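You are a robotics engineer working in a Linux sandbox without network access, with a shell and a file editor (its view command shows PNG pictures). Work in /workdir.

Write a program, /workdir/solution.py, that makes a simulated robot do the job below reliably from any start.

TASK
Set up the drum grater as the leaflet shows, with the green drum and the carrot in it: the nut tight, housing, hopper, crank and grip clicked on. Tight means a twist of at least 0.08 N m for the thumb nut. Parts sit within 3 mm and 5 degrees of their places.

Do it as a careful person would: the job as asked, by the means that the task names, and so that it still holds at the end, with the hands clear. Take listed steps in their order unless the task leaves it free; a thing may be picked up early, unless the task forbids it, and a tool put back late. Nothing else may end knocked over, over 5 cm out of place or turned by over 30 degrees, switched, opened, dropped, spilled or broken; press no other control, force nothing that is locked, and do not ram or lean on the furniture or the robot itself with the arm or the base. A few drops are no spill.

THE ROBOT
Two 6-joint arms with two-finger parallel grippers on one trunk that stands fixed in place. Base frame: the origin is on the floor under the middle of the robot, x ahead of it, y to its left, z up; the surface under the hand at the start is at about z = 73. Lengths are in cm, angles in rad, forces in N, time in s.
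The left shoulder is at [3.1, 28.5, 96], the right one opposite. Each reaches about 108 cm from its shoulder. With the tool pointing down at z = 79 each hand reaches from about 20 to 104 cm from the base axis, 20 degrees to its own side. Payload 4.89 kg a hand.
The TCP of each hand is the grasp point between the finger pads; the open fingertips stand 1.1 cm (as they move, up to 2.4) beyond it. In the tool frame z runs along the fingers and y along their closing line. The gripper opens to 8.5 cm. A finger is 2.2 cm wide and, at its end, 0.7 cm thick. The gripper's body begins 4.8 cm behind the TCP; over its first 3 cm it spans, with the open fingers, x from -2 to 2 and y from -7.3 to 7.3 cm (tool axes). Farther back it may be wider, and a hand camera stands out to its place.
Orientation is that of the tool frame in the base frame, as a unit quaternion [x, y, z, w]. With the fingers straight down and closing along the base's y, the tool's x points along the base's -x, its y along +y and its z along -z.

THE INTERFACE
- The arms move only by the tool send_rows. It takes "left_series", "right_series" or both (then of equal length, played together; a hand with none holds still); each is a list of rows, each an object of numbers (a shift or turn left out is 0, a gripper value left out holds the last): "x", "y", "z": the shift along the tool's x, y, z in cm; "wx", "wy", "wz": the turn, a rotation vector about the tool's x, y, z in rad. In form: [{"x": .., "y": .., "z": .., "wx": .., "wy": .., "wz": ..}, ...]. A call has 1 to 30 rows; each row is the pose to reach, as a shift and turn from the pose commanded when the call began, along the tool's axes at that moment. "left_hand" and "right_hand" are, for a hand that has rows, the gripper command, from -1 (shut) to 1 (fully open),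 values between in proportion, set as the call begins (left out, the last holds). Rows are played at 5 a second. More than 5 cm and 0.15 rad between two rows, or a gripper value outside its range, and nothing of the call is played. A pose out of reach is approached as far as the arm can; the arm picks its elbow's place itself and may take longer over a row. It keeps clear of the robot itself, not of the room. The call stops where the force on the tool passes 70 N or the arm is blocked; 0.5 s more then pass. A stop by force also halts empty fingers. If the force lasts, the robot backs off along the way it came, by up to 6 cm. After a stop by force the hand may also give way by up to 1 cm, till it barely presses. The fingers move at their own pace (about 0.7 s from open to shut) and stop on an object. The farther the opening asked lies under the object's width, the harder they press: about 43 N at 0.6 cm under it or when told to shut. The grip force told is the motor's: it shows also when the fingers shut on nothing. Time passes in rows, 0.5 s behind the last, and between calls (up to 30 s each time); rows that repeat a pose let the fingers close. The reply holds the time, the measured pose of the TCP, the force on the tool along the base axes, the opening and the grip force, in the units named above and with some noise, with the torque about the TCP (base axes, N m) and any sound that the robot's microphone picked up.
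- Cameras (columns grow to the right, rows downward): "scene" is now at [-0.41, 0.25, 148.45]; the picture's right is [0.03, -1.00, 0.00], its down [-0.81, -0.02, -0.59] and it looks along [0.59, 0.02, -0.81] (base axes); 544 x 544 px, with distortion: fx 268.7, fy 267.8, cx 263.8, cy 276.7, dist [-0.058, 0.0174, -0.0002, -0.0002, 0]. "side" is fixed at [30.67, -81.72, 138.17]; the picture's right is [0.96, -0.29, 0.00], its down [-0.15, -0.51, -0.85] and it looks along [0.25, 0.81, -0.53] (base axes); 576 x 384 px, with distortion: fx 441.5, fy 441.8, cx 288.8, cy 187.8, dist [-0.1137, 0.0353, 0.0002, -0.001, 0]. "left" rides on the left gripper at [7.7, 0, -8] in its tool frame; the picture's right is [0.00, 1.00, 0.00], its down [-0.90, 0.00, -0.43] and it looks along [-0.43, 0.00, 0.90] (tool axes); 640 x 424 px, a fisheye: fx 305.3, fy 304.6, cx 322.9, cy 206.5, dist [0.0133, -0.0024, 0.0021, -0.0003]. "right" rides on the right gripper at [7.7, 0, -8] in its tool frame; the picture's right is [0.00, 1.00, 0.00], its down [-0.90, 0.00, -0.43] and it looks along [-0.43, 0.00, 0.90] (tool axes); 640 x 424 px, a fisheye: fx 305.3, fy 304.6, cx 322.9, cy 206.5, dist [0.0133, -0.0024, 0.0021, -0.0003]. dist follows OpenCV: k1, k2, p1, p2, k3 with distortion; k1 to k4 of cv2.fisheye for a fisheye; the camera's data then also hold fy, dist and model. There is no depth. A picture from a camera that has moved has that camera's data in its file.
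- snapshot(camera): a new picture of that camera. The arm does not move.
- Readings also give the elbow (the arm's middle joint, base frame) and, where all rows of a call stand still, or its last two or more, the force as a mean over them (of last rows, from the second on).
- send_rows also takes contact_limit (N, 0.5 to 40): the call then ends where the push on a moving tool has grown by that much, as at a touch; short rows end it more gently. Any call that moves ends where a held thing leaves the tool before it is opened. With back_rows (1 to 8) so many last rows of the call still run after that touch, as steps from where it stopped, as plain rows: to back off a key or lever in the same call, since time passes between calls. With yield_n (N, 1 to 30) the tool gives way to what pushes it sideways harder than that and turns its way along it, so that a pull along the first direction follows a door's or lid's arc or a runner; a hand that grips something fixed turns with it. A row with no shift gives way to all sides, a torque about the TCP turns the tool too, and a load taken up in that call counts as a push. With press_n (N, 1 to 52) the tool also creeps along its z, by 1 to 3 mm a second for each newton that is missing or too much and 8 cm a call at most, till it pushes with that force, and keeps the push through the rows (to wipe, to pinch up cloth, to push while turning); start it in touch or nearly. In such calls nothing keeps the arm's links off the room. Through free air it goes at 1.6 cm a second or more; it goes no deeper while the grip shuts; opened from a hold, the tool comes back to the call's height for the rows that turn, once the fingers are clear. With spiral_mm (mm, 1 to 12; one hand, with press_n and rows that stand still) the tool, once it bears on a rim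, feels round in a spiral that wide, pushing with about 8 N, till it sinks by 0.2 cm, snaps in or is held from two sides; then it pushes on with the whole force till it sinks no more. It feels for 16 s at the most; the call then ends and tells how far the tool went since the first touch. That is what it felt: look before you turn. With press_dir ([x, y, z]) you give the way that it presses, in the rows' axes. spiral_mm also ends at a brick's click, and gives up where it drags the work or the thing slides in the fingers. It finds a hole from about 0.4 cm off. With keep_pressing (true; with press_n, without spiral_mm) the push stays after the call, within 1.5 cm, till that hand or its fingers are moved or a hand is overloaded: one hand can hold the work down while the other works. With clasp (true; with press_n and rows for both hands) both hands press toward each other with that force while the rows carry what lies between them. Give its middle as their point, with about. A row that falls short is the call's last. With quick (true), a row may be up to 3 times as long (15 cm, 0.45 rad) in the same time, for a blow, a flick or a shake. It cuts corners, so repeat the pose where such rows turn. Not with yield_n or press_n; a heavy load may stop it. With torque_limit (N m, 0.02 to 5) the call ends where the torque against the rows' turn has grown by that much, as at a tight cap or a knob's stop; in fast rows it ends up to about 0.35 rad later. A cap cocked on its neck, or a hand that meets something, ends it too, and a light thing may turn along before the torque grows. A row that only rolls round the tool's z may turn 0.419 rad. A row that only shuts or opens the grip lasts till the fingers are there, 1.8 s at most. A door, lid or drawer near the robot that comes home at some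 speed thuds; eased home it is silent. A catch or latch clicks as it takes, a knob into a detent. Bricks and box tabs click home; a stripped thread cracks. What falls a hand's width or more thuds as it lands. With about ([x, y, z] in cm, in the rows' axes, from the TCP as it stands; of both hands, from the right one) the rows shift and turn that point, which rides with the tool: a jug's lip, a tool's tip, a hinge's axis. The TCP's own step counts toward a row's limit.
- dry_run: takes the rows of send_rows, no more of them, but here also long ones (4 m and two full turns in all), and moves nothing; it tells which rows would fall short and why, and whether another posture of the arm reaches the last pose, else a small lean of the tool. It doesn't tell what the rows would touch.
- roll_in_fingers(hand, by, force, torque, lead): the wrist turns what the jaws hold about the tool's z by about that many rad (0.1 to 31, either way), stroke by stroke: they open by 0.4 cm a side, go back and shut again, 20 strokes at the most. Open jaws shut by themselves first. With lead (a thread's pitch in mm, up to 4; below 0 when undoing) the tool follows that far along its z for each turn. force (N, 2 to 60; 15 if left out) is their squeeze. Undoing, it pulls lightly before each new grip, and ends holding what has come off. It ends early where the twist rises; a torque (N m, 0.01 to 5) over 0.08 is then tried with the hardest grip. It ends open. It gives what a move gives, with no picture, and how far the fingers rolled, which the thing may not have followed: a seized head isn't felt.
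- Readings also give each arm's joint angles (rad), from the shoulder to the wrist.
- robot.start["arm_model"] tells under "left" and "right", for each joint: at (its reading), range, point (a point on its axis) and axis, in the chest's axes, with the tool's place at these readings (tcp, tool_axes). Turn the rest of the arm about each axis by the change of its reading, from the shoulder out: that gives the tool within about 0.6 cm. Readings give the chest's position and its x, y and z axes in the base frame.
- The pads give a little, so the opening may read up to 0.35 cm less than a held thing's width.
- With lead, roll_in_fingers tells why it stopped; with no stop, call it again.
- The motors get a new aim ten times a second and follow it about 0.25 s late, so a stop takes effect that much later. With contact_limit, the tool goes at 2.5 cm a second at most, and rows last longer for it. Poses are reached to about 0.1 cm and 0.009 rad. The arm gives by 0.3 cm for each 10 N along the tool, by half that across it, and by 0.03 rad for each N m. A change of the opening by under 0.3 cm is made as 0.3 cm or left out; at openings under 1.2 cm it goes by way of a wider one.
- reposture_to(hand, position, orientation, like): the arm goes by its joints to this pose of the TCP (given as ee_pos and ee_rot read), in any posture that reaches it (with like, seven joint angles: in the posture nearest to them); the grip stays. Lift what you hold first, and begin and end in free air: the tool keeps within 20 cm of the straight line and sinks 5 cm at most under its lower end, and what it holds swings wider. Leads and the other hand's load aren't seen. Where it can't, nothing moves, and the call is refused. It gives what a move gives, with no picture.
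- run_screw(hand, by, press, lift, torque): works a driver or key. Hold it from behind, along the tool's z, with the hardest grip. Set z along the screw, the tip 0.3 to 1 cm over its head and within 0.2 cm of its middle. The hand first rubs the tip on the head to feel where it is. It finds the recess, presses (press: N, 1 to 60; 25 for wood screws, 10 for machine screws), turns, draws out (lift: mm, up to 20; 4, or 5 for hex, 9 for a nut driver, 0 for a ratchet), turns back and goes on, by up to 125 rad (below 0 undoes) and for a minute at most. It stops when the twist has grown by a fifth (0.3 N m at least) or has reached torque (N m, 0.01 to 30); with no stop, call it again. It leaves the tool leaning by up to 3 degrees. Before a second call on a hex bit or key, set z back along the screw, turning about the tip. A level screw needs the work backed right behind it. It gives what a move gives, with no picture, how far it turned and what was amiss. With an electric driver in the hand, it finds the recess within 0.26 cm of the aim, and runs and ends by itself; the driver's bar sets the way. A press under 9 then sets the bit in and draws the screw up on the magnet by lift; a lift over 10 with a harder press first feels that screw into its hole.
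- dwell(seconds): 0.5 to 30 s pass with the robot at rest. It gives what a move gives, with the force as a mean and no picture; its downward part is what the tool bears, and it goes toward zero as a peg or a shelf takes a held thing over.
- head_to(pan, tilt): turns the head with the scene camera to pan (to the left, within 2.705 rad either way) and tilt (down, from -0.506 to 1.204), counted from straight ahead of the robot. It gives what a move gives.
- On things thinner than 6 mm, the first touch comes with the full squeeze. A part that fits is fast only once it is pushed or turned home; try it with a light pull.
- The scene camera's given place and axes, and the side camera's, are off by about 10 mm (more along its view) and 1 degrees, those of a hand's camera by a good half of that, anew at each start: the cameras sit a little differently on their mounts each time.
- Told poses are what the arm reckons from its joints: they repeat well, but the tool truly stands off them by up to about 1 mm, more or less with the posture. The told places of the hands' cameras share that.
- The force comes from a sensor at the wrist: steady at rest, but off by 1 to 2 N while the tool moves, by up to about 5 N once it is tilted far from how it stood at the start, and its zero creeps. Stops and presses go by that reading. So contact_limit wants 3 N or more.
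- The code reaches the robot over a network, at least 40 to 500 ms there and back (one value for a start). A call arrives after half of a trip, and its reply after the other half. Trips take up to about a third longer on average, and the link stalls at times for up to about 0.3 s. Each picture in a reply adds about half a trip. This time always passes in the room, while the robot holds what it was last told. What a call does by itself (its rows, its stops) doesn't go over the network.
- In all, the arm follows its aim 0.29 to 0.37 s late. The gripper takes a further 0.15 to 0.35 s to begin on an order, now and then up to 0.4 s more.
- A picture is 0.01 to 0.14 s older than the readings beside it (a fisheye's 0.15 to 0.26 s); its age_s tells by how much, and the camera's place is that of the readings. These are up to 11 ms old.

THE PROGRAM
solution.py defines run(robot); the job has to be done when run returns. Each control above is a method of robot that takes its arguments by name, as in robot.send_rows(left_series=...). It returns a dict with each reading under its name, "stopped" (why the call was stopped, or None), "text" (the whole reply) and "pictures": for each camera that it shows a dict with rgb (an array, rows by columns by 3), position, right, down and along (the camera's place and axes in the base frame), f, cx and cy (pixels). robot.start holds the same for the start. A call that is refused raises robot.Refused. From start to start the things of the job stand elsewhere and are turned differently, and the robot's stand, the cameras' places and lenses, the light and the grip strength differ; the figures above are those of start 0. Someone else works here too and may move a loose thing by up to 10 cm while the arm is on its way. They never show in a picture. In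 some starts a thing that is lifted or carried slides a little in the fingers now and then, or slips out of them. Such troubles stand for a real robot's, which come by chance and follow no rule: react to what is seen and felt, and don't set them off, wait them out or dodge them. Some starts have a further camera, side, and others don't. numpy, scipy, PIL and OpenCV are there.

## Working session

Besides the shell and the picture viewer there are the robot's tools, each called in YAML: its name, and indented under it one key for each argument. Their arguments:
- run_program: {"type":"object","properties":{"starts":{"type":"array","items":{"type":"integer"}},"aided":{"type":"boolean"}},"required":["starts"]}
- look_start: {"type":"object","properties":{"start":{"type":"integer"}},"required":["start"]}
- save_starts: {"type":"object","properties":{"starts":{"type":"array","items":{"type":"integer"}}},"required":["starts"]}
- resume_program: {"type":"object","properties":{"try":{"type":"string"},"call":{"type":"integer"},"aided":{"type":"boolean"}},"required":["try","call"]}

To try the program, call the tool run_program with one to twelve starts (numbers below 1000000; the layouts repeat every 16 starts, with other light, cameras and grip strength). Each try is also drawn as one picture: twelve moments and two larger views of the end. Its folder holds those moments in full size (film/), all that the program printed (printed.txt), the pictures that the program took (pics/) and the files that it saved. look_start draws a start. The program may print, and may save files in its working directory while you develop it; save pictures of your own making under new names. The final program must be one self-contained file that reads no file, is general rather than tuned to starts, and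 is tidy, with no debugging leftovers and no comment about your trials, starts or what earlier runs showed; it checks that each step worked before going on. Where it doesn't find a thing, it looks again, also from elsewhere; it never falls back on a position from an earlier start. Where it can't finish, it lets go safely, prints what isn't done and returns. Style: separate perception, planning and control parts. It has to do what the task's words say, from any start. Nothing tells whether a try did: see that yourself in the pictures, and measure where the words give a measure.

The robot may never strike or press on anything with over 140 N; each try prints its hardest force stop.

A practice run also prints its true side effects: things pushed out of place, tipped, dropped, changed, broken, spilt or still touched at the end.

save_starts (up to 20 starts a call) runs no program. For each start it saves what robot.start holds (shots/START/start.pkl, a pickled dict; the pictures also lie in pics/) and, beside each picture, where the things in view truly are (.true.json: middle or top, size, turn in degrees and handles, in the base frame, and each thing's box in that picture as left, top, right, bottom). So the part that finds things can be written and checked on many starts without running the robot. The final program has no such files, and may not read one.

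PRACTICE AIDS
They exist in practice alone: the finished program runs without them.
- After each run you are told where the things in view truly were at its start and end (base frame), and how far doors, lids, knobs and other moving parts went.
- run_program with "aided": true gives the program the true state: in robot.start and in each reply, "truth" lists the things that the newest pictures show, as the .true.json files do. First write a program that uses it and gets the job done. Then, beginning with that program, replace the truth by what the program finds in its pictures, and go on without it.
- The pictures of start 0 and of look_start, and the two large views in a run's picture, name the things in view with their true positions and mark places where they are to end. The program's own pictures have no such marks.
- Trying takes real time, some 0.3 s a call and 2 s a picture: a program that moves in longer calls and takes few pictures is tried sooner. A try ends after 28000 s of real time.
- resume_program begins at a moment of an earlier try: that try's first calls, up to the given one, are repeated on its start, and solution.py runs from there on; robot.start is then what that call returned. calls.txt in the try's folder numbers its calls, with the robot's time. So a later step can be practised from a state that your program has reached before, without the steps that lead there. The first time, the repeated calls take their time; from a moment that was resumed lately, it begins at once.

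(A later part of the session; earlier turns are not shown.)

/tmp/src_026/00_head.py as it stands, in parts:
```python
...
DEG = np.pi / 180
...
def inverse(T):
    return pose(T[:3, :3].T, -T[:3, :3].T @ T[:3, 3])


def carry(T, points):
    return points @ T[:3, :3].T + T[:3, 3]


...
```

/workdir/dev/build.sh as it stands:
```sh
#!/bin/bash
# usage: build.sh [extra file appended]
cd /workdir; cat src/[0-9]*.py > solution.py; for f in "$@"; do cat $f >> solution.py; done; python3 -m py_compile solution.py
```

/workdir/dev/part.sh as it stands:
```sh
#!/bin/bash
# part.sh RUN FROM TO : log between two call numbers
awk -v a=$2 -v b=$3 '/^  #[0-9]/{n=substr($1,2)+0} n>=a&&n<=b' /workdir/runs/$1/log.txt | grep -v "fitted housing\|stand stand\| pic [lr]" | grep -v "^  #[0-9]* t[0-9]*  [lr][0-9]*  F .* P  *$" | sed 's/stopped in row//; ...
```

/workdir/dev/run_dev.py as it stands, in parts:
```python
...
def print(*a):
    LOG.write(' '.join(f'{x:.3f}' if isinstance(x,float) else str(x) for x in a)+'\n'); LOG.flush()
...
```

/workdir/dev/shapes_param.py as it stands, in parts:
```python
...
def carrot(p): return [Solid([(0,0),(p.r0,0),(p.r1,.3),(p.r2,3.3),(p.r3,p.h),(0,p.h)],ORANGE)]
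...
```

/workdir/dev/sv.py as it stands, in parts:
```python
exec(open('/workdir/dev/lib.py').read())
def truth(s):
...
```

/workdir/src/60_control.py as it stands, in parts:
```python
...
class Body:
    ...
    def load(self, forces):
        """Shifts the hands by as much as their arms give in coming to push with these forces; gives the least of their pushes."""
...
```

```bash
cd /workdir; sed -n 194,345p src/46_transfer.py; cat src/50_find.py
```

```text
        level = turn(swing(up, Z) if up[2] > -0.999 else X * np.pi)
        for a in np.arange(0, 2 * np.pi / (shape.folds if abs(up[2]) > 0.999 else 1), np.pi / 4):
            R = (turn(Z * a) @ level)[:3, :3]
            rise = -((shape.corners - shape.centre) @ R[2]).min()
            T = pose(R, spot + Z * rise - R @ shape.centre)
            outline = carry(T, shape.corners)
            if tree.query(outline[:, :2])[0].min() > 1.5 and world.off_board(outline).max() < -0.5:
                poses.append((0.6 * min(rank, 2), T))
    return poses


def resting_hold(space, name, grasp):
    """The best hold for setting down a part that is held with a grasp, if need be just as it hangs, or None."""
    level = [T for _, T in sorted(resting_poses(space.world, name), key=lambda rest: rest[0])]
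    hanging = [shift(0, 0, 0.8) @ T for _, T in resting_poses(space.world, name, [-grasp.tool[:3, 2]])]
    for T in level + hanging:
        hold = Site(space, name, T, grasps=[grasp]).best()
        if hold:
            return hold
    return None


def free_turn(space, tool, axis, centre, opening):
    """How far back and how far on the open hand can turn about an axis, as two angles."""
    ends = []
    for sense in (-1, 1):
        angles = sense * np.arange(0, 5.6, 0.1)
        q = space.arm.solve([turn(axis * a, centre) @ tool for a in angles])
        fine = (np.abs(np.diff(q, axis=0)).max(axis=1) < 0.35) & (space.clearance(q[1:], opening) > 0.02) & (q[1:, 2] > 0.3)
        ends.append(angles[np.append(fine, False).argmin()])
    return max(ends[0], ends[1] - 5.6), ends[1]


SAFE_RESTS = {'bowl': 1, 'housing': 4, 'drum': 1, 'bush': 2, 'crank': 1, 'nut': 2}
SET_DOWN_COST, HANDOVER_COST = 3.0, 4.0
FACING = {'left': -65 * DEG, 'right': 65 * DEG}   # the headings with which the hands face each other


def showing_poses(world, hand):
    """Tool poses in which a hand holds a part out to the other one, over the free front of the board."""
    spot = carry(world.board, np.array([-4.0, -14.0, 24.0]))
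    return [pose(axes(slanted(FACING[hand], slant * DEG), X), spot) @ turn(Z * roll * DEG)
            for slant, roll in itertools.product((45, 75, 10), (0, 90, 180, 270))]


def plan_handover(world, name, giver, grasp):
    """How the other hand can take a part over for its seat: (cost, the giver's hold, the taker's hold), or None."""
    taker, opening = other(giver), grasp.opening(1.0)
    afterwards = copy.copy(world)
    afterwards.held, afterwards.steadying = dict.fromkeys(HANDS), False
    seating = seat_site(seat_space(afterwards, taker, name), name)
    wanted = [Grasp(hold.grasp.tool, hold.grasp.width, hold.grasp.tilt, cost) for cost, hold in itertools.islice(seating.holds(), 6)]
    options = []
    for tool in showing_poses(world, giver):
        effort = strain(world.arms[giver].solve(tool))[0]
        if not wanted or not effort < 1.0:
            continue
        show = Hold(giver, grasp, tool, opening, tool @ inverse(grasp.tool))
        site = Site(Space(world.posed(show), taker, [name]), name, show.part, travel=0.0, grasps=wanted, slacks=(1.6, 1.0), upright=0.2)
        site.cost[site.tools[..., :3, 2] @ tool[:3, 2] > 0.35] = np.inf
        cost, take = next(site.holds(), (np.inf, None))
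        if take:
            away = [[tool @ shift(0, 0, -d) for d in (0, BACK_OFF / 2, BACK_OFF)]]
            room = Space(world.posed(take), giver, [name]).along(away, opening)[0][0]
            if room > 0.2:
                options.append((cost + effort + tightness(room), show, take))
    return min(options, key=lambda option: option[0], default=None)


class Routes:
    """The ways in which a part can get from where it lies to its seat: directly, by setting it down, or from hand to hand.

    A place is (cost of stopping there, {hand: site}). Costs start as hopeful guesses and are checked as routes use them."""

    def __init__(self, world, name):
        self.world, self.name = world, name
        self.spaces = {hand: Space(world, hand, [name], making_way=True) for hand in HANDS if not world.busy(hand)}
        self.grasp_costs = np.array([g.cost for g in grasps_of(name)])
        self.places = [self.place(0, world.poses[name], -lifting_way(world, name)),
                       (0, {hand: seat_site(seat_space(world, hand, name), name) for hand in SEATS[name].hands})]
        self.givers = [other(hand) for hand in SEATS[name].hands if other(hand) in self.spaces]
        self.handovers, self.handed_from = {}, {}

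    def place(self, stop, T, way=-Z):
        return stop, {hand: Site(space, self.name, T, way) for hand, space in self.spaces.items()}

    def add_stops(self):
        self.places += [self.place(SET_DOWN_COST + extra, T) for extra, T in resting_poses(self.world, self.name)]

    def handover(self, giver, grasp):
        if (giver, grasp) not in self.handovers:
            self.handovers[giver, grasp] = plan_handover(self.world, self.name, giver, grasp) if len(self.handovers) < 16 else None
        return self.handovers[giver, grasp]

    def check_handover(self, i):
        """Finds the hold by which to take the part from a place in order to hand it over."""
        options = [(np.inf, None)]
        for giver in self.givers:
            for cost, hold in itertools.islice(self.places[i][1][giver].holds(), 5):
                if self.handover(giver, hold.grasp):
                    options.append((cost + HANDOVER_COST + self.handover(giver, hold.grasp)[0], hold))
                    break
        self.handed_from[i] = min(options, key=lambda option: option[0])

    def cheapest(self):
        """The cheapest route's cost and its first move: the hold to take the part by, and where to leave it.

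        That is a hold to set it down by, 'seat' or 'other hand'."""
        while True:
            costs = np.array([[sites[hand].cost.min(axis=1) if hand in sites else self.grasp_costs + np.inf for hand in HANDS]
                              for _, sites in self.places])
            takes = costs + self.grasp_costs
            moves = takes.reshape(len(costs), 1, -1) + costs.reshape(len(costs), -1)
            lengths = moves.min(axis=2) + [stop for stop, _ in self.places]
            handed = takes[:, [hand in self.givers for hand in HANDS]].min(axis=(1, 2), initial=np.inf) + HANDOVER_COST + 1
            for i, (cost, _) in self.handed_from.items():
                handed[i] = cost
            by_hand = handed < lengths[:, 1]
            lengths[by_hand, 1] = handed[by_hand]
            totals, before = dijkstra(np.where(np.isfinite(lengths), lengths + 1e-6, 0), indices=0, return_predecessors=True)
            if not np.isfinite(totals[1]):
                return np.inf, None, None
            checked, to = True, 1
            while to:
                i = before[to]
                if to == 1 and by_hand[i]:
                    if i not in self.handed_from:
                        checked = False
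                        self.check_handover(i)
                    move = self.handed_from[i][1], 'other hand'
                else:
                    hand, g = divmod(moves[i, to].argmin(), len(self.grasp_costs))
                    take, leave = (self.places[k][1][HANDS[hand]] for k in (i, to))
                    checked = all([take.check(g), leave.check(g), checked])
                    move = take.hold(g), 'seat' if to == 1 else leave.hold(g)
                to = i
            if checked:
                return totals[1], *move


def plan_transfer(world, name):
    """The cost of bringing a loose part to its seat, the hold to take it by, and where to leave it."""
    routes = Routes(world, name)
    plan = routes.cheapest()
    if plan[0] > SET_DOWN_COST + 2 and any(site.best() for site in routes.places[0][1].values()):
        routes.add_stops()
        plan = routes.cheapest()
    return plan


LOOSE_PARTS = ('housing', 'bowl', 'drum', 'spare drum', 'hopper', 'pusher', 'carrot', 'crank', 'nut', 'grip', 'bush')
CLEAR, SURE, LIKELY = 0.66, 0.55, 0.4   # qualities of a fit
UPRIGHT = stiffness(3.0, (0.002, 0.002, 1.0))


def ends_swapped(name, T):
    """The poses that a part may as well be said to have: either end of the carrot can be its top."""
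    if name != 'carrot':
        return [T]
    return [P for P in (T, T @ turn(X * np.pi, SHAPES[name].centre)) if P[2, 2] > -0.5]


def supported(world, name, points):
    """Whether a part with these points on its skin rests on the table, the board, the stand's plate or its rack."""
    def lowest(margin):
        ground = world.level - BOARD_THICK * (world.off_board(points) > margin) + PLATE_TOP * (world.off_plate(points) < margin)
        return np.percentile(points[:, 2] - ground, 1)

    return lowest(-0.6) > -0.5 and lowest(0.4) < 0.6 + RESTING_ON.get(name, 0)


def plausible(world, name, T, fit):
    """Whether a loose part could lie so: in its seat, or not inside another thing and, unless clearly seen, on the ground."""
    if name in SEATS and SEATS[name].begun(world, T):
        return True
    shape = SHAPES[name]
    points = carry(T, shape.skin)
    if fit < CLEAR and not supported(world, name, points):
        return False
    centre = carry(T, shape.centre)
    if 'leaflet' in world.poses:
        x, y, z = carry(inverse(world.poses['leaflet']), centre)
        if abs(x) < 21 and y > 0.58 * z - 1.2:
            return False
    for other_shape, where in world.things([name, 'leaflet', *world.vague()]):
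        local = carry(inverse(where), np.vstack([centre, (points[::7] + centre) / 2]))
        if np.linalg.norm(local[0] - other_shape.centre) < other_shape.radius + shape.radius:
            if np.mean(cKDTree(other_shape.skin).query(local)[0] < 0.45) > 0.25:
                return False
    return True


def work_spots(world, near=None, reach=0.0):
    """The middles of the tiles that cover the board and the table round it, or of those within reach of some points."""
    grid = itertools.product(np.arange(-51, 47, 6.0), np.arange(-24, 29, 6.0), (0,))
    spots = carry(world.board, np.array(list(grid), float))[:, :2]
    if near is None:
        return spots
    return spots[np.linalg.norm(spots[:, None] - np.array(near)[:, :2], axis=2).min(axis=1) < reach]


def locate(world, name, views, spots, tile=6.0, guesses=(), refuted=()):
    """The best (quality, pose) of a loose part around some spots, other than at poses that have proved false."""
    shape = SHAPES[name]
    blockers = world.blockers(name)

    def levels(spot):
        return world.levels(spot, tile / 2 + 0.7 * shape.radius)

    def ranked(poses):
        results = [(fit, ends_swapped(name, T)[0]) for fit, T in settle(name, poses, views, blockers)]
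        return [(fit, T) for fit, T in results
                if plausible(world, name, T, fit) and not any(alike(name, T, false, 2.0, 4.0) for false in refuted)]

    rough = candidates(name, views, spots, tile, levels, count=10)
    found = ranked([*guesses, *rough])
    if not found or found[0][0] < SURE + 0.07:
        places = [carry(T, shape.centre)[:2] for T in [T for _, T in found[:2]] + rough[:4]]
        places = [p for i, p in enumerate(places) if all(np.linalg.norm(p - q) > 2 for q in places[:i])]
        found += ranked(candidates(name, views, places, 5.0, levels, anyhow=True, count=10))
    return max(found, key=lambda r: r[0], default=(0.0, None))


def locate_stand(views, level):
    """The best (quality, pose) of the stand, in views from cameras whose mounts are not yet known."""
    shape, results = SHAPES['stand'], []
    spots = list(itertools.product(range(36, 100, 12), range(-48, 49, 12)))
    for T in candidates('stand', views, spots, 12, lambda spot: [level], count=8):
        T = refine(shape, T, views, ROUGH, UPRIGHT, calibrate=True)
        results.append((quality(shape, T, views), T))
        for view in views:
            view.mount.error = np.eye(4)
    return max(results, key=lambda r: r[0], default=(0.0, None))


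def relocate_stand(world, shape, views, blockers):
    """The best (quality, pose) of the stand after it has been shifted by up to a hand's width."""
    guesses = candidates('stand', views, work_spots(world, [carry(world.stand, SHAPES['stand'].centre)], 14), 6.0,
                         lambda spot: [world.level])
    guesses += [world.stand @ shift(x, y, 0) for x, y in ((0, 0), (-2, 0), (2, 0), (0, -2), (0, 2))]
    fits = [refine(shape, T, views, ROUGH, stiffness((3, 3, 0.08), (0.002, 0.002, 1.0)), blockers)
            for T in guesses if apart(T, world.stand)[1] < 45 * DEG]
    return max(((quality(shape, T, views, blockers), T) for T in fits), key=lambda r: r[0])


def locate_bystander(name, zone, views):
    """The best (quality, pose) of the leaflet or the pot in a zone of the table."""
    shape = BYSTANDERS[name][0]
    front = carry(zone, np.array([(x, -12.0, z) for x in range(-20, 21, 5) for z in (0, 8)]))
    views = sorted(views, key=lambda view: -view.shows(view.project(front)).sum())[:6]

    def best(guesses):
        fits = [refine(shape, T, views, (12, 9, 6, 4, 3, 2, 1.5, 1), stiffness((9, 9, 0.1), (0.005, 0.005, 1))) for T in guesses]
        return max(((quality(shape, T, views), T) for T in fits), key=lambda r: r[0])

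    _, rough = best([zone @ shift(x, y, 0) @ turn(Z * a * DEG) for x in (-5, 0, 5) for y in (-15, -12, -9, -6, -1) for a in (-4, 4)])
    return best([rough @ shift(x, 0, 0) for x in np.arange(-7.5, 8, 1.5)])


def measure_lying(world, name, T, views):
    """The exact pose of a loose part. One that stands about upright is taken to stand level, unless it is seen to lean."""
    shape = SHAPES[name]
    blockers = in_the_way(world.blockers(name), views, carry(T, shape.centre), shape.radius)
    T = refine(shape, T, views, FINE, LOOSE, blockers)
    up = T[:3, 2] * np.sign(T[2, 2])
    if angle_between(up, Z) < 12 * DEG:
        level = refine(shape, turn(swing(up, Z), carry(T, shape.centre)) @ T, views, FINE[1:], UPRIGHT, blockers)
        if angle_between(up, Z) < 4 * DEG or quality(shape, level, views, blockers) > quality(shape, T, views, blockers):
            return level
    return T


def slid_poses(name, lies, gap):
    """The poses in the tool frame to which a part can slide and turn between the pads while they stay this far apart."""
    skin = carry(lies, SHAPES[name].skin)
    skin = skin[np.abs(skin[:, 1]) < gap / 2 + 1.4]
    skin = skin[::1 + len(skin) // 700]
    steps, tip = np.arange(-3, 3.1, 0.3), fingertip(gap)
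    shifts = np.array(list(itertools.product(steps, (0,), steps)))
    poses = []
    for angle in np.arange(-48, 49, 6) * DEG:
        turned = turn(Y * angle, Z * 1.5)
        x, y, z = (carry(turned, skin) + shifts[:, None]).transpose(2, 0, 1)
        pinched = (np.abs(x) < 1.1) & (z < tip) & (z > tip - 3.8)
        width = y.max(axis=1, where=pinched, initial=-9) - y.min(axis=1, where=pinched, initial=9)
        in_palm = ((np.abs(x) < 1.5) & (np.abs(y) < 2.3) & (z < -4.9)).any(axis=1)
        poses += [shift(s) @ turned @ lies for s in shifts[(np.abs(width - gap) < 0.45) & ~in_palm]]
    return np.reshape(poses, (-1, 4, 4))


def slid_candidates(name, tool, lies, gap, views, count=8):
    """The likeliest poses of a part that has slid in the fingers."""
    shape, kept = SHAPES[name], []
    poses = tool @ slid_poses(name, lies, gap)
    if len(poses):
        scores = search(shape, views, poses[:, :3, :3], poses[:, :3, :3] @ shape.centre + poses[:, :3, 3], np.zeros((1, 3)), 0.3)
        for T in poses[np.argsort(-scores[:, 0])[:40 * count]]:
            if len(kept) < count and not any(alike(name, T, K, 0.55, 13 * DEG) for K in kept):
                kept.append(T)
    return kept


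def rack_under(world, name):
    """The pose of the rack that a drum or the crank lies on."""
    T = world.poses[name]
    return pose(axes(Z, T[:3, 0] if name == 'crank' else np.cross(T[:3, 2], Z)), [*T[:2, 3], world.level])
```

```bash
cd /workdir; dev/build.sh; wc -l solution.py; grep -n "open(\|pickle\|import os\|imwrite\|TODO\|debug\|start[0-9]\|runs/" solution.py; awk 'length>140' solution.py | wc -l; python3 -m pyflakes solution.py 2>&1 | head; cp solution.py dev/final_candidate_1.py
(while true; do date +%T; free -m | grep Mem; ps -eo rss,pcpu,args --sort=-rss | head -8 | cut -c1-60; sleep 60; done > /tmp/mon.txt 2>&1 &)
```

```text
2862 solution.py
1
python3.13: No module named pyflakes
```

run_program:
  starts: [50,51,52,55,56,57]

```text
start 50: the program ran to its end; ended at 1116 s after 444 calls; force stops 0; side effects: none; picture: runs/030_start50/film.png
truly, at the start (base frame, cm): catch bowl middle [77.8, 25.6, 76.2], turned 122.0 degrees; green grating drum middle [59.9, 29.6, 78.2], turned 104.0 degrees; white bush middle [48.0, 4.3, 75.0], turned -32.0 degrees; carrot piece middle [68.1, 36.9, 76.0], turned 63.0 degrees; wooden pusher middle [76.2, 38.2, 78.4], turned -36.0 degrees; grater housing middle [72.0, -21.2, 77.0], turned -107.0 degrees; grater crank middle [61.9, -28.1, 76.4], turned -90.0 degrees; thumb nut middle [81.6, -5.2, 73.9], turned -145.0 degrees; black crank grip middle [47.9, -10.4, 75.3], turned 170.0 degrees; grater hopper middle [54.3, -31.8, 76.0], turned 54.0 degrees; yellow grating drum middle [50.4, 29.6, 78.2], turned 167.0 degrees; grater stand middle [66.4, 2.5, 78.6], turned -90.0 degrees; grey parts board middle [61.9, 3.0, 74.9], turned -90.0 degrees; grater leaflet middle [97.2, 24.0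, 86.3], turned -94.0 degrees
truly, at the end (base frame, cm): catch bowl middle [66.4, 5.5, 77.8], turned 112.0 degrees; green grating drum middle [66.4, -2.8, 86.3], turned -172.0 degrees; white bush middle [66.4, -6.1, 86.3], turned -180.0 degrees; carrot piece middle [66.1, -1.5, 90.7], turned 39.0 degrees; wooden pusher middle [66.3, -1.5, 96.7], turned -90.0 degrees; grater housing middle [66.4, -1.8, 88.0], turned -90.0 degrees; grater crank middle [66.5, -8.4, 83.2], turned 0.0 degrees; thumb nut middle [66.4, -9.1, 86.3], turned -180.0 degrees; black crank grip middle [66.7, -9.6, 79.9], turned -179.0 degrees; grater hopper middle [66.4, -1.6, 95.3], turned 90.0 degrees; yellow grating drum middle [50.4, 29.6, 78.2], turned 172.0 degrees
crank: the crank has slid in the fingers
The grater is set up.

start 51: the program ran to its end; ended at 887 s after 440 calls; force stops 0; side effects: none; picture: runs/030_start51/film.png
truly, at the start (base frame, cm): catch bowl middle [43.8, 6.9, 76.2], turned 33.0 degrees; green grating drum middle [54.9, 24.6, 78.2], turned 113.0 degrees; white bush middle [52.1, -27.2, 75.0], turned -88.0 degrees; carrot piece middle [61.4, 10.2, 76.0], turned -144.0 degrees; wooden pusher middle [70.8, -1.7, 78.4], turned 75.0 degrees; grater housing middle [47.1, -8.0, 77.0], turned 5.0 degrees; grater crank middle [56.9, -33.1, 76.4], turned -90.0 degrees; thumb nut middle [58.6, -18.1, 75.1], turned 31.0 degrees; black crank grip middle [43.1, -23.7, 75.3], turned -158.0 degrees; grater hopper middle [76.3, -19.9, 75.6], turned 82.0 degrees; yellow grating drum middle [45.4, 24.6, 78.2], turned 167.0 degrees; grater stand middle [61.4, -2.5, 78.6], turned -90.0 degrees; grey parts board middle [56.9, -2.0, 74.9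], turned -90.0 degrees; stock pot lid middle [90.4, -55.0, 94.4], turned -78.0 degrees; grater leaflet middle [94.8, 20.5, 86.3], turned -91.0 degrees
truly, at the end (base frame, cm): catch bowl middle [61.4, 0.4, 77.8], turned 2.0 degrees; green grating drum middle [61.4, -7.7, 86.3], turned 176.0 degrees; white bush middle [61.4, -11.1, 86.3], turned -180.0 degrees; carrot piece middle [61.4, -6.5, 90.7], turned -149.0 degrees; wooden pusher middle [61.4, -6.6, 96.7], turned 90.0 degrees; grater housing middle [61.4, -6.8, 88.0], turned -90.0 degrees; grater crank middle [61.4, -13.4, 83.2], turned 15.0 degrees; thumb nut middle [61.4, -14.1, 86.3], turned 0.0 degrees; black crank grip middle [61.5, -14.5, 79.9], turned 0.0 degrees; grater hopper middle [61.4, -6.5, 95.3], turned 90.0 degrees; yellow grating drum middle [45.4, 24.6, 78.2], turned 166.0 degrees
The grater is set up.

start 52: the program ran to its end; ended at 926 s after 418 calls; force stops 0; side effects: none; picture: runs/030_start52/film.png
truly, at the start (base frame, cm): catch bowl middle [44.3, 12.9, 76.2], turned 137.0 degrees; green grating drum middle [54.9, 29.6, 78.2], turned 104.0 degrees; white bush middle [64.0, 19.6, 75.0], turned -120.0 degrees; carrot piece middle [72.0, 4.1, 76.0], turned 32.0 degrees; wooden pusher middle [65.6, 25.3, 78.4], turned 126.0 degrees; grater housing middle [48.6, -2.3, 77.0], turned -118.0 degrees; grater crank middle [56.9, -28.1, 76.4], turned -90.0 degrees; thumb nut middle [49.3, -17.5, 75.1], turned 139.0 degrees; black crank grip middle [41.6, -4.2, 75.3], turned -85.0 degrees; grater hopper middle [62.1, -37.5, 76.0], turned -8.0 degrees; yellow grating drum middle [45.4, 29.6, 78.2], turned 165.0 degrees; grater stand middle [61.4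, 2.5, 78.6], turned -90.0 degrees; grey parts board middle [56.9, 3.0, 74.9], turned -90.0 degrees; grater leaflet middle [89.2, 18.5, 86.3], turned -83.0 degrees
truly, at the end (base frame, cm): catch bowl middle [61.4, 5.4, 77.8], turned 125.0 degrees; green grating drum middle [61.4, -2.7, 86.3], turned -162.0 degrees; white bush middle [61.4, -6.0, 86.3], turned -80.0 degrees; carrot piece middle [61.5, -1.4, 90.7], turned 9.0 degrees; wooden pusher middle [61.5, -1.5, 96.7], turned 90.0 degrees; grater housing middle [61.4, -1.8, 87.9], turned -90.0 degrees; grater crank middle [61.5, -8.3, 83.2], turned 0.0 degrees; thumb nut middle [61.4, -9.1, 86.3], turned 0.0 degrees; black crank grip middle [61.6, -9.5, 79.9], turned -3.0 degrees; grater hopper middle [61.4, -1.5, 95.3], turned 0.0 degrees; yellow grating drum middle [45.4, 29.6, 78.2], turned 171.0 degrees
The grater is set up.

start 55: the program ran to its end; ended at 1019 s after 447 calls; force stops 0; side effects: none; picture: runs/030_start55/film.png
truly, at the start (base frame, cm): catch bowl middle [66.0, 14.7, 76.2], turned 113.0 degrees; green grating drum middle [54.9, 24.6, 78.2], turned 104.0 degrees; white bush middle [59.0, -42.2, 75.0], turned -18.0 degrees; carrot piece middle [52.2, 0.8, 76.0], turned 64.0 degrees; wooden pusher middle [69.2, 33.7, 78.4], turned 157.0 degrees; grater housing middle [60.3, -21.3, 77.0], turned 150.0 degrees; grater crank middle [56.9, -33.1, 76.4], turned -90.0 degrees; thumb nut middle [70.0, -8.1, 75.1], turned -117.0 degrees; black crank grip middle [41.7, 2.0, 75.3], turned -91.0 degrees; grater hopper middle [41.9, -36.0, 76.0], turned -91.0 degrees; stock pot lid middle [90.4, -55.0, 94.4], turned -78.0 degrees; yellow grating drum middle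 [45.4, 24.6, 78.2], turned 166.0 degrees; grater stand middle [61.4, -2.5, 78.6], turned -90.0 degrees; stock pot middle [90.4, -55.0, 82.6], turned -78.0 degrees; grey parts board middle [56.9, -2.0, 74.9], turned -90.0 degrees
truly, at the end (base frame, cm): catch bowl middle [61.5, 0.5, 77.8], turned 93.0 degrees; green grating drum middle [61.4, -7.7, 86.3], turned 174.0 degrees; white bush middle [61.4, -11.0, 86.3], turned 96.0 degrees; carrot piece middle [61.6, -6.7, 90.7], turned 73.0 degrees; wooden pusher middle [61.6, -6.4, 96.7], turned 90.0 degrees; grater housing middle [61.4, -6.7, 88.0], turned -90.0 degrees; grater crank middle [61.5, -13.3, 83.2], turned 2.0 degrees; thumb nut middle [61.4, -14.0, 86.3], turned 180.0 degrees; black crank grip middle [61.6, -14.4, 79.9], turned 0.0 degrees; grater hopper middle [61.4, -6.5, 95.3], turned -90.0 degrees; yellow grating drum middle [45.4, 24.6, 78.2], turned 172.0 degrees
The grater is set up.

start 56: the program ran to its end; ended at 1274 s after 584 calls; force stops 0; side effects: none; picture: runs/030_start56/film.png
truly, at the start (base frame, cm): catch bowl middle [68.4, 24.6, 76.2], turned 91.0 degrees; green grating drum middle [59.9, 19.6, 78.2], turned 108.0 degrees; white bush middle [53.7, -25.2, 75.0], turned -63.0 degrees; carrot piece middle [83.8, -22.0, 74.4], turned 90.0 degrees; wooden pusher middle [84.3, 17.7, 74.6], turned 120.0 degrees; grater housing middle [65.6, -24.5, 77.0], turned 98.0 degrees; grater crank middle [61.9, -38.1, 76.4], turned -90.0 degrees; thumb nut middle [44.7, -32.3, 75.1], turned -123.0 degrees; black crank grip middle [66.0, -35.3, 75.3], turned -168.0 degrees; grater hopper middle [81.9, -11.9, 75.5], turned 33.0 degrees; yellow grating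 drum middle [50.4, 19.6, 78.2], turned 166.0 degrees; grater stand middle [66.4, -7.5, 78.6], turned -90.0 degrees; grey parts board middle [61.9, -7.0, 74.9], turned -90.0 degrees
truly, at the end (base frame, cm): catch bowl middle [66.5, -4.5, 77.8], turned 77.0 degrees; green grating drum middle [66.4, -12.7, 86.3], turned 172.0 degrees; white bush middle [66.5, -16.0, 86.3], turned -180.0 degrees; carrot piece middle [66.6, -11.3, 90.7], turned -115.0 degrees; wooden pusher middle [66.6, -11.6, 96.7], turned 0.0 degrees; grater housing middle [66.4, -11.8, 88.0], turned -90.0 degrees; grater crank middle [66.5, -18.3, 83.2], turned 178.0 degrees; thumb nut middle [66.5, -19.1, 86.3], turned -179.0 degrees; black crank grip middle [66.5, -19.5, 79.9], turned 0.0 degrees; grater hopper middle [66.4, -11.5, 95.3], turned 0.0 degrees; yellow grating drum middle [50.4, 19.6, 78.2], turned 171.0 degrees
housing: the housing could not be lifted
hopper: stopped in row 5 (right hand): the held thing left the tool; the commanded pose is now the measured one
hopper: the hopper has slid in the fingers
pusher: stopped in row 6 (right hand): the held thing left the tool; the commanded pose is now the measured one
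The grater is set up.

start 57: the program ran to its end; ended at 1157 s after 481 calls; force stops 0; side effects: none; picture: runs/030_start57/film.png
truly, at the start (base frame, cm): catch bowl middle [75.5, 28.8, 76.2], turned 49.0 degrees; green grating drum middle [64.9, 19.6, 78.2], turned 106.0 degrees; white bush middle [83.1, -18.4, 75.0], turned -99.0 degrees; carrot piece middle [86.4, 9.4, 74.8], turned 157.0 degrees; wooden pusher middle [73.0, 15.7, 78.4], turned 135.0 degrees; grater housing middle [77.3, -43.8, 77.0], turned -20.0 degrees; grater crank middle [66.9, -38.1, 76.4], turned -90.0 degrees; thumb nut middle [55.6, -4.3, 75.1], turned 134.0 degrees; black crank grip middle [63.2, -10.1, 75.3], turned -4.0 degrees; grater hopper middle [65.0, -29.2, 76.0], turned 15.0 degrees; yellow grating drum middle [55.4, 19.6, 78.2], turned 167.0 degrees; grey parts board middle [66.9, -7.0, 74.9], turned -90.0 degrees; grater stand middle [71.4, -7.5, 78.6], turned -90.0 degrees
truly, at the end (base frame, cm): catch bowl middle [71.4, -4.5, 77.8], turned 32.0 degrees; green grating drum middle [71.4, -12.7, 86.3], turned 176.0 degrees; white bush middle [71.4, -16.0, 86.3], turned 180.0 degrees; carrot piece middle [71.3, -11.5, 90.7], turned 150.0 degrees; wooden pusher middle [71.3, -11.5, 96.7], turned 90.0 degrees; grater housing middle [71.4, -11.8, 88.0], turned -90.0 degrees; grater crank middle [71.4, -18.3, 83.2], turned 162.0 degrees; thumb nut middle [71.4, -19.1, 86.3], turned 0.0 degrees; black crank grip middle [71.4, -19.5, 79.9], turned -179.0 degrees; grater hopper middle [71.4, -11.5, 95.3], turned 0.0 degrees; yellow grating drum middle [55.4, 19.6, 78.2], turned 172.0 degrees
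housing: the housing has slid in the fingers
crank: the crank has slid in the fingers
pusher: the pusher could not be lifted
The grater is set up.
```

```bash
cd /workdir; grep Mem /tmp/mon.txt | sort -k3 -n | tail -2; grep python /tmp/mon.txt | sort -n | tail -2; cat dev/run_dev.py; cat dev/lib.py | head -60; python3 - <<'E'
import json,glob
f=sorted(glob.glob('shots/0/**/*.true.json',recursive=True))[0]
d=json.load(open(f))
for t in (d if isinstance(d,list) else d.get('things',d)):
    print(t)
E
```

```text
Mem:            3984        3179         609          13         431         804
Mem:            3984        3234         569          13         416         750


# ---- development harness
import pickle,time,os,sys,traceback
from PIL import Image
np.set_printoptions(precision=3,suppress=True,linewidth=200)
LOG=open('log.txt','w'); _print=print; IMS=[]
def print(*a):
    LOG.write(' '.join(f'{x:.3f}' if isinstance(x,float) else str(x) for x in a)+'\n'); LOG.flush()
def overlay(view,items,sz=240,pad=20):
    tr=[Trace(s,T,view,3,b) for s,T,b in items]
    px=np.concatenate([t.pixels for t in tr])
    if len(px)==0: return np.zeros((sz,sz,3),np.uint8)
    centre=(px.min(0)+px.max(0))/2; half=(px.max(0)-px.min(0)).max()/2+pad
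    k=sz/(2*half); M=np.array([[k,0,sz/2-k*centre[0]],[0,k,sz/2-k*centre[1]]])
    im=cv2.warpAffine(view.rgb,M,(sz,sz),flags=cv2.INTER_CUBIC)
    for t in tr:
        g,f=t.match(1.0)
        for p,q in zip(t.pixels@M[:,:2].T+M[:,2],f):
            cv2.circle(im,(int(p[0]*16),int(p[1]*16)),14,(0,255,0) if q>.25 else (0,90,255),-1,cv2.LINE_AA,4)
    return im[::-1,::-1].copy()
class Proxy:
    def __init__(s,robot): s.r=robot; s.n=0; s.start=robot.start; s.Refused=robot.Refused; s.raw=[]
    def __getattr__(s,k):
        f=getattr(s.r,k)
        def call(**kw):
            if time.time()-T0>CAP: raise TimeoutError('cap')
            r=f(**kw); s.n+=1
            if k=='snapshot':
                s.raw.append((s.n,kw['camera'],r['pictures'][kw['camera']],W.gaps.get(kw['camera']))); print(f'  #{s.n} pic',kw['camera']); r.get('heard') and print('  # heard in snapshot',r['heard']); return r
            h='right' if ('right_series' in kw or kw.get('hand')=='right') else 'left'
            opts={a:(np.round(b,2) if not isinstance(b,(str,bool)) else b) for a,b in kw.items() if 'series' not in a}
            R=W.stand[:3,:3] if 'stand' in W.poses else np.eye(3)
            rows=len(kw.get(h+'_series',[]))
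            known={'t','stopped','text','pictures','chest position','chest axes','head pan, tilt','truth'}
            extra={a:b for a,b in r.items() if a not in known and not a.startswith(('left','right','stopped'))}
            print(f'  #{s.n} t{r["t"]:.0f} {k if k!="send_rows" else ""} {h[0]}{rows}',' '.join(f'{a}={b}' for a,b in opts.items()),'F',np.round(np.array(r[h+'_force'])@R,1),'M',np.round(np.array(r[h+'_wrist_torque'])@R,2),'gap',r[h+'_finger_gap'],'P',carry(inverse(W.board),np.array(r[h+'_ee_pos'])).round(2) if (len(opts) or rows==4) and 'stand' in W.poses else '',('LF %s %s LP %s'%(np.round(np.array(r['left_force'])@R,1),np.round(np.array(r['left_wrist_torque'])@R,2),carry(inverse(W.board),np.array(r['left_ee_pos'])).round(2))) if W.steadying and (len(opts) or 'left_series' in kw and h=='right') else '',(r['stopped'] or '').replace('the force on the tool changed by as much as was asked','TOUCH').split('; the commanded')[0],extra or '')
            if os.path.exists('/workdir/dev/TEXT') and ('spiral_mm' in opts or k!='send_rows'): print('     ',[l for l in r['text'].split('\n') if not l.startswith(('left','right','chest','head','t:'))])
            return r
        return call
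def hook(cls,name,after):
    f=getattr(cls,name)
    def g(self,*a,**k):
        before={n:W.where(n) for n in list(W.poses)+[h[0] for h in W.held.values() if h]}
        r=f(self,*a,**k); after(r,before,*a,**k); return r
    setattr(cls,name,g)
def show(label,name,views,before,q=None,pic=True):
    T=W.where(name); B=nearest_twin(name,before[name],T) if name in before else T; R=W.stand[:3,:3]
    d=offset(B,T,SHAPES[name].centre); bl=in_the_way(W.blockers(name),views,T[:3,3],SHAPES[name].radius+3)
    print(f' {label} {name} im{len(IMS)} q','%.2f'%(quality(SHAPES[name],T,views,bl) if q is None else q),'moved',(d[:3]@R).round(2),(d[3:]@R/DEG).round(1),'at',carry(inverse(W.board),T[:3,3]).round(2))
    for v in views if pic else []:
        im=overlay(v,[(SHAPES[name],T,bl)]); cv2.putText(im,f'{len(IMS)} {label} {name}',(3,14),0,.5,(255,255,0),1,cv2.LINE_AA); IMS.append(im)
hook(Scout,'examine',lambda r,b,hand,name:show('examine',name,r,b))
hook(Scout,'confirm',lambda r,b,name,views:show('confirm',name,views[-1:],b))
hook(Scout,'follow_held',lambda r,b,hand,views:show('held' if r else 'SLID',W.held[hand][0],views,b))
_fs=Scout.fit_slid
def fs(self,hand,views):
    r=_fs(self,hand,views); CUR['views']=views; u=self.fit_unslid(hand,views); d=offset(self.gripped[hand],inverse(W.tools[hand])@r[1],carry(inverse(self.gripped[hand]),Z*1.5))
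    print(' fit_slid',len(views),'views unslid %.2f slid %.2f'%(u[0],r[0]),'by',d[:3].round(2),(d[3:]/DEG).round(0),'gap',W.gaps[hand]); return r
Scout.fit_slid=fs
hook(Scout,'find_held',lambda r,b,hand:show('FOUND' if r else 'NOTFOUND',W.held[hand][0],CUR['views'],b))
hook(Scout,'measure_fitted',lambda r,b,name,views,sh,tu,*a:show('fitted' if sh!=0.3 else 'seated',name,views[-1:] if sh!=0.3 else views,b,r,pic=sh==0.3 or name==CUR.get('base')))
hook(Scout,'measure_stand',lambda r,b,views:show('stand','stand',views[-1:],b,r,pic=CUR.get('base')=='stand'))
hook(Scout,'seated',lambda r,b,name,views:print(' SEATED',name,r,np.round(SEATS[name].miss(W,W.poses[name])*np.array([1,1,1/DEG]),2) if name in W.poses else 'lost'))
hook(Fitter,'advance',lambda r,b,hand,name,beyond:print(' advanced',name,'short',JOB.fitter.short_of(name)))
hook(Fitter,'slide_in',lambda r,b,hand,name:print(' slid in',name,r,'short',JOB.fitter.short_of(name)))
hook(Fitter,'push_harder',lambda r,b,hand,name,most:print(' CLICK',name,r,'grip force',JOB.body.reading['left_grasp_force'],JOB.body.reading['right_grasp_force']))
hook(Fitter,'press_home',lambda r,b,name:print(' PRESSED HOME',name,r))
hook(Fitter,'squeeze_grip',lambda r,b:print(' SQUEEZED',r))
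hook(Fitter,'screw_on',lambda r,b,hold,begun:print(' SCREWED',r,'short',JOB.fitter.short_of('nut')))
hook(Handler,'hand_over',lambda r,b,giver:print(' HANDED OVER by',giver,r))
hook(Scout,'hunt',lambda r,b,name:print(' HUNTED',name,carry(inverse(W.board),W.poses[name][:3,3]),W.poses[name][2,:3]))
hook(Scout,'review',lambda r,b,name,views:r and print(' REVIEW moved'))
hook(Handler,'pick',lambda r,b,name,hold,views:print(' picked',name,hold.hand,'tilt',hold.grasp.tilt,'w',hold.grasp.width,'open',hold.opening))
CUR={}; CAP=6000
def finish(proxy,body):
    pickle.dump(dict(raw=proxy.raw,mounts={h:m.error for h,m in body.mounts.items()}),open('raw.pkl','wb'))
    for k in range(0,len(IMS),40):
        ims=IMS[k:k+40]; S=np.zeros((240*-(-len(ims)//8),1920,3),np.uint8)
        for i,m in enumerate(ims): S[i//8*240:i//8*240+240,i%8*240:i%8*240+240]=m
        Image.fromarray(S).save(f'ov{k//40}.png')
def world_state(w): return dict(w.__dict__,arms={h:a.__dict__ for h,a in w.arms.items()})
def checkpoint(tag,proxy,body):
    print(f'== {tag} after call {proxy.n} real {time.time()-T0:.0f} cpu {time.process_time():.0f}')
    pickle.dump(dict(world=world_state(W),mounts={h:m.error for h,m in body.mounts.items()},n=proxy.n),open(f'ck_{tag}.pkl','wb'))
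def restore(path,proxy):
    D=pickle.load(open(path,'rb')); w=World.__new__(World); w.__dict__.update(D['world']); arms={}
    for h,d in w.arms.items(): arms[h]=Arm.__new__(Arm); arms[h].__dict__.update(d)
    w.arms=arms; w.__dict__.setdefault('balked',[])
    if 'board' not in w.__dict__:
        w.board=w.stand; w.level=w.board[2,3]; w.fitted=['stand','bowl','housing','drum']; w.poses['drum']=w.where('drum'); w.held['left']=None; w.steadying=True
    job=Job(proxy,w); proxy.n=D['n']
    for h in HANDS: job.body.mounts[h].error=D['mounts'][h]
    return job
_step=Job.step
def step(self,name):
    CUR['base']=SEATS[name].base; checkpoint(name,self.body.robot,self.body); _step(self,name)
Job.step=step
_init=Job.__init__
def init(self,robot,world=None):
    global W,JOB
    _init(self,robot,world); W=self.world; JOB=self
Job.__init__=init
_run=run
def run(robot):
    global T0
    proxy=Proxy(robot); T0=time.time()
    try:
        if not TODO: _run(proxy)
        else:
            job=restore(RESUME,proxy) if RESUME else Job(proxy)
            if not RESUME: job.prepare()
            for name in TODO: job.step(name)
        checkpoint('end',proxy,JOB.body)
    except Exception:
        print(traceback.format_exc()); _print(traceback.format_exc()[-400:])
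    finally:
        finish(proxy,JOB.body); _print('real',round(time.time()-T0),'cpu',round(time.process_time()))
import glob,pickle,sys,json,time,os
for _f in sorted(glob.glob('/workdir/src/[0-9]*.py')):
    if _f.split('/')[-1][:2]<=os.environ.get('UPTO','99'): exec(compile(open(_f).read(),_f,'exec'))
from PIL import Image
np.set_printoptions(precision=3,suppress=True,linewidth=200)
def overlay(view,items,sz=380,pad=12,centre=None,half=None):
    tr=[Trace(s,T,view,3) for s,T in items]
    px=np.concatenate([t.pixels for t in tr])
    if centre is None:
        if len(px)==0: return np.zeros((sz,sz,3),np.uint8)
        centre=(px.min(0)+px.max(0))/2; half=(px.max(0)-px.min(0)).max()/2+pad
    k=sz/(2*half)
    M=np.array([[k,0,sz/2-k*centre[0]],[0,k,sz/2-k*centre[1]]])
    im=cv2.warpAffine(view.rgb,M,(sz,sz),flags=cv2.INTER_CUBIC)
    for t in tr:
        g,f=t.match(1.0)
        for p,q in zip(t.pixels@M[:,:2].T+M[:,2],f):
            cv2.circle(im,(int(p[0]*16),int(p[1]*16)),18,(0,255,0) if q>.25 else (0,90,255),-1,cv2.LINE_AA,4)
    return im[::-1,::-1].copy()
def sheet(ims,path,cols=5):
    h,w=ims[0].shape[:2]; rows=-(-len(ims)//cols)
    W=np.zeros((rows*h,cols*w,3),np.uint8)
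    for i,m in enumerate(ims): W[i//cols*h:i//cols*h+h,i%cols*w:i%cols*w+w]=m
    Image.fromarray(W).save(path)
{'name': 'catch bowl', 'centre': [50.6, 2.4, 76.2], 'size': [9.0, 8.7, 4.0], 'yaw': -76.0, 'tilt': 0, 'foot_top_z': [74.2, 78.2], 'box': [140, 82, 220, 169]}
{'name': 'green grating drum', 'centre': [59.9, 29.6, 78.2], 'size': [5.8, 5.7, 12.8], 'yaw': 115.0, 'tilt': 90, 'foot_top_z': [75.3, 81.1], 'box': [370, 177, 486, 229]}
{'name': 'white bush', 'centre': [43.0, 13.4, 74.3], 'size': [3.2, 3.0, 1.6], 'yaw': -90.0, 'tilt': 57, 'foot_top_z': [72.6, 76.0], 'box': [263, 35, 295, 60]}
{'name': 'carrot piece', 'centre': [78.4, 16.6, 76.0], 'size': [2.9, 2.9, 3.6], 'yaw': 140.0, 'tilt': 0, 'foot_top_z': [74.2, 77.8], 'box': [306, 296, 326, 326]}
{'name': 'wooden pusher', 'centre': [85.4, 26.5, 74.6], 'size': [3.2, 3.2, 8.4], 'yaw': -107.0, 'tilt': 90, 'foot_top_z': [73.0, 76.2], 'box': [361, 307, 396, 351]}
{'name': 'grater housing', 'centre': [74.1, -22.9, 77.0], 'size': [8.5, 6.1, 13.5], 'yaw': 135.0, 'tilt': 97, 'foot_top_z': [73.1, 80.9], 'box': [49, 243, 128, 316]}
{'name': 'grater crank', 'centre': [61.9, -28.1, 76.4], 'size': [8.2, 2.0, 2.8], 'yaw': -90.0, 'tilt': 0, 'foot_top_z': [75.0, 77.8], 'box': [27, 205, 65, 221]}
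{'name': 'thumb nut', 'centre': [53.7, 16.4, 75.1], 'size': [2.8, 2.8, 1.8], 'yaw': 59.0, 'tilt': 0, 'foot_top_z': [74.2, 76.0], 'box': [297, 129, 323, 157]}
{'name': 'black crank grip', 'centre': [75.2, -36.8, 75.3], 'size': [2.3, 2.3, 3.5], 'yaw': 151.0, 'tilt': 88, 'foot_top_z': [74.1, 76.5], 'box': [41, 261, 54, 282]}
{'name': 'grater hopper', 'centre': [54.4, -32.5, 76.0], 'size': [5.8, 5.8, 3.6], 'yaw': -125.0, 'tilt': 0, 'foot_top_z': [74.2, 77.8], 'box': [0, 148, 36, 200]}
{'name': 'yellow grating drum', 'centre': [50.4, 29.6, 78.2], 'size': [5.8, 5.7, 12.8], 'yaw': 168.0, 'tilt': 90, 'foot_top_z': [75.3, 81.1], 'box': [374, 89, 504, 153]}
{'name': 'grey parts board', 'centre': [61.9, 3.0, 74.9], 'size': [86.0, 36.0, 3.7], 'yaw': -90.0, 'tilt': 0, 'foot_top_z': [73.0, 76.7], 'box': [-11, 77, 546, 294]}
{'name': 'grater stand', 'centre': [66.4, 2.5, 78.6], 'size': [18.0, 11.0, 8.9], 'yaw': -90.0, 'tilt': 0, 'foot_top_z': [74.2, 83.1], 'box': [144, 201, 278, 285]}
```

```bash
cd /workdir; export OPENBLAS_NUM_THREADS=1; cat > dev/t20.py <<'E'
exec(open('/workdir/dev/lib.py').read())
import re
for f in sorted(glob.glob('runs/*/ck_pusher.pkl')):
    D=pickle.load(open(f,'rb'))['world']; P=D['poses']
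    if 'carrot' not in D['fitted']: continue
    L=inverse(P['housing'])@P['carrot']
    mid=carry(L,Z*1.79); top=carry(L,Z*3.58)
    log=open(f.replace('ck_pusher.pkl','log.txt')).read()
    pk=re.findall(r'picked carrot.*',log)[-1]
    print(f.split('/')[1],'mid',mid.round(2),'top',top.round(2),'tilt',(L[:2,2]/DEG).round(1),pk)
E
python3 dev/t20.py; dev/part.sh 029_start46 carrot pusher 220
```

```text
019_start54 mid [-0.1   0.21  4.19] top [-0.12  0.29  5.98] tilt [-0.6  2.6] picked carrot left tilt 90 w 2.860 open 5.060
020_start23 mid [0.11 0.24 4.19] top [0.11 0.29 5.98] tilt [0.1 1.3] picked carrot right tilt 0 w 2.860 open 5.060
020_start32 mid [-0.04 -0.21  4.04] top [-0.03 -0.24  5.83] tilt [ 0.1 -0.9] picked carrot left tilt 0 w 2.860 open 5.060
021_start24 mid [0.04 0.23 4.19] top [0.04 0.27 5.97] tilt [0.1 1. ] picked carrot right tilt 90 w 2.860 open 5.060
022_start29 mid [-0.01  0.28  4.11] top [-0.01  0.3   5.9 ] tilt [-0.   0.9] picked carrot left tilt 90 w 2.860 open 5.060
022_start85 mid [-0.12  0.24  4.15] top [-0.14  0.27  5.94] tilt [-0.7  1.1] picked carrot left tilt 0 w 2.860 open 5.060
023_start10 mid [0.14 0.25 4.18] top [0.13 0.26 5.97] tilt [-0.2  0.4] picked carrot right tilt 0 w 2.860 open 5.060
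024_start27 mid [-0.12 -0.18  4.27] top [-0.12 -0.26  6.06] tilt [ 0.1 -2.5] picked carrot right tilt 105 w 2.860 open 5.060
024_start28 mid [0.04 0.21 4.12] top [0.04 0.28 5.91] tilt [0.1 2.1] picked carrot left tilt 0 w 2.860 open 5.060
025_start30 mid [0.21 0.24 4.17] top [0.22 0.26 5.96] tilt [0.2 0.6] picked carrot right tilt 15 w 2.860 open 5.060
025_start31 mid [-0.12 -0.26  4.28] top [-0.13 -0.29  6.07] tilt [-0.4 -0.9] picked carrot right tilt 0 w 2.860 open 5.060
025_start35 mid [ 0.06 -0.21  4.08] top [ 0.07 -0.23  5.87] tilt [ 0.3 -0.6] picked carrot left tilt 0 w 2.860 open 5.060
025_start70 mid [ 0.02 -0.24  4.17] top [ 0.03 -0.24  5.96] tilt [ 0.2 -0.1] picked carrot left tilt 90 w 2.860 open 5.060
026_start20 mid [ 0.04 -0.26  4.23] top [ 0.04 -0.26  6.02] tilt [-0.2 -0.3] picked carrot right tilt 0 w 2.860 open 5.060
026_start25 mid [-0.03 -0.24  4.14] top [-0.04 -0.26  5.93] tilt [-0.3 -0.6] picked carrot left tilt 15 w 2.860 open 5.060
026_start33 mid [-0.02 -0.26  4.28] top [-0.02 -0.27  6.07] tilt [ 0.  -0.5] picked carrot left tilt 0 w 2.860 open 5.060
026_start34 mid [ 0.13 -0.22  4.1 ] top [ 0.15 -0.24  5.89] tilt [ 0.7 -0.7] picked carrot left tilt 0 w 2.860 open 5.060
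027_start36 mid [-0.18  0.22  4.31] top [-0.19  0.24  6.1 ] tilt [-0.4  0.5] picked carrot right tilt 0 w 2.860 open 5.060
027_start39 mid [-0.08  0.27  4.13] top [-0.09  0.3   5.92] tilt [-0.1  0.9] picked carrot right tilt 0 w 2.860 open 5.060
027_start40 mid [-0.04 -0.24  4.18] top [-0.04 -0.26  5.97] tilt [ 0.1 -0.5] picked carrot right tilt 0 w 2.860 open 5.060
028_start117 mid [-0.06 -0.2   4.21] top [-0.07 -0.25  6.  ] tilt [-0.2 -1.7] picked carrot left tilt 0 w 2.860 open 5.060
028_start41 mid [-0.13  0.27  4.04] top [-0.14  0.3   5.83] tilt [-0.2  0.8] picked carrot left tilt 15 w 2.860 open 5.060
028_start42 mid [0.23 0.23 4.14] top [0.23 0.27 5.93] tilt [-0.   1.1] picked carrot right tilt 0 w 2.860 open 5.060
028_start43 mid [0.08 0.24 4.22] top [0.06 0.25 6.01] tilt [-0.4  0.4] picked carrot right tilt 105 w 2.860 open 5.060
029_start44 mid [ 0.16 -0.21  4.04] top [ 0.17 -0.24  5.83] tilt [ 0.5 -0.9] picked carrot left tilt 0 w 2.860 open 5.060
029_start45 mid [-0.07 -0.23  4.14] top [-0.08 -0.24  5.93] tilt [-0.2 -0.4] picked carrot right tilt 0 w 2.860 open 5.060
029_start46 mid [-0.14 -0.22  4.11] top [-0.14 -0.25  5.9 ] tilt [-0.2 -0.9] picked carrot left tilt 15 w 2.860 open 5.060
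029_start47 mid [-0.08 -0.25  4.21] top [-0.1  -0.26  6.  ] tilt [-0.3 -0.2] picked carrot right tilt 0 w 2.860 open 5.060
029_start48 mid [0.03 0.18 4.13] top [0.03 0.29 5.91] tilt [-0.2  3.3] picked carrot left tilt 0 w 2.860 open 5.060
029_start49 mid [ 0.11 -0.24  4.12] top [ 0.12 -0.25  5.91] tilt [ 0.1 -0.4] picked carrot left tilt 0 w 2.860 open 5.060
```

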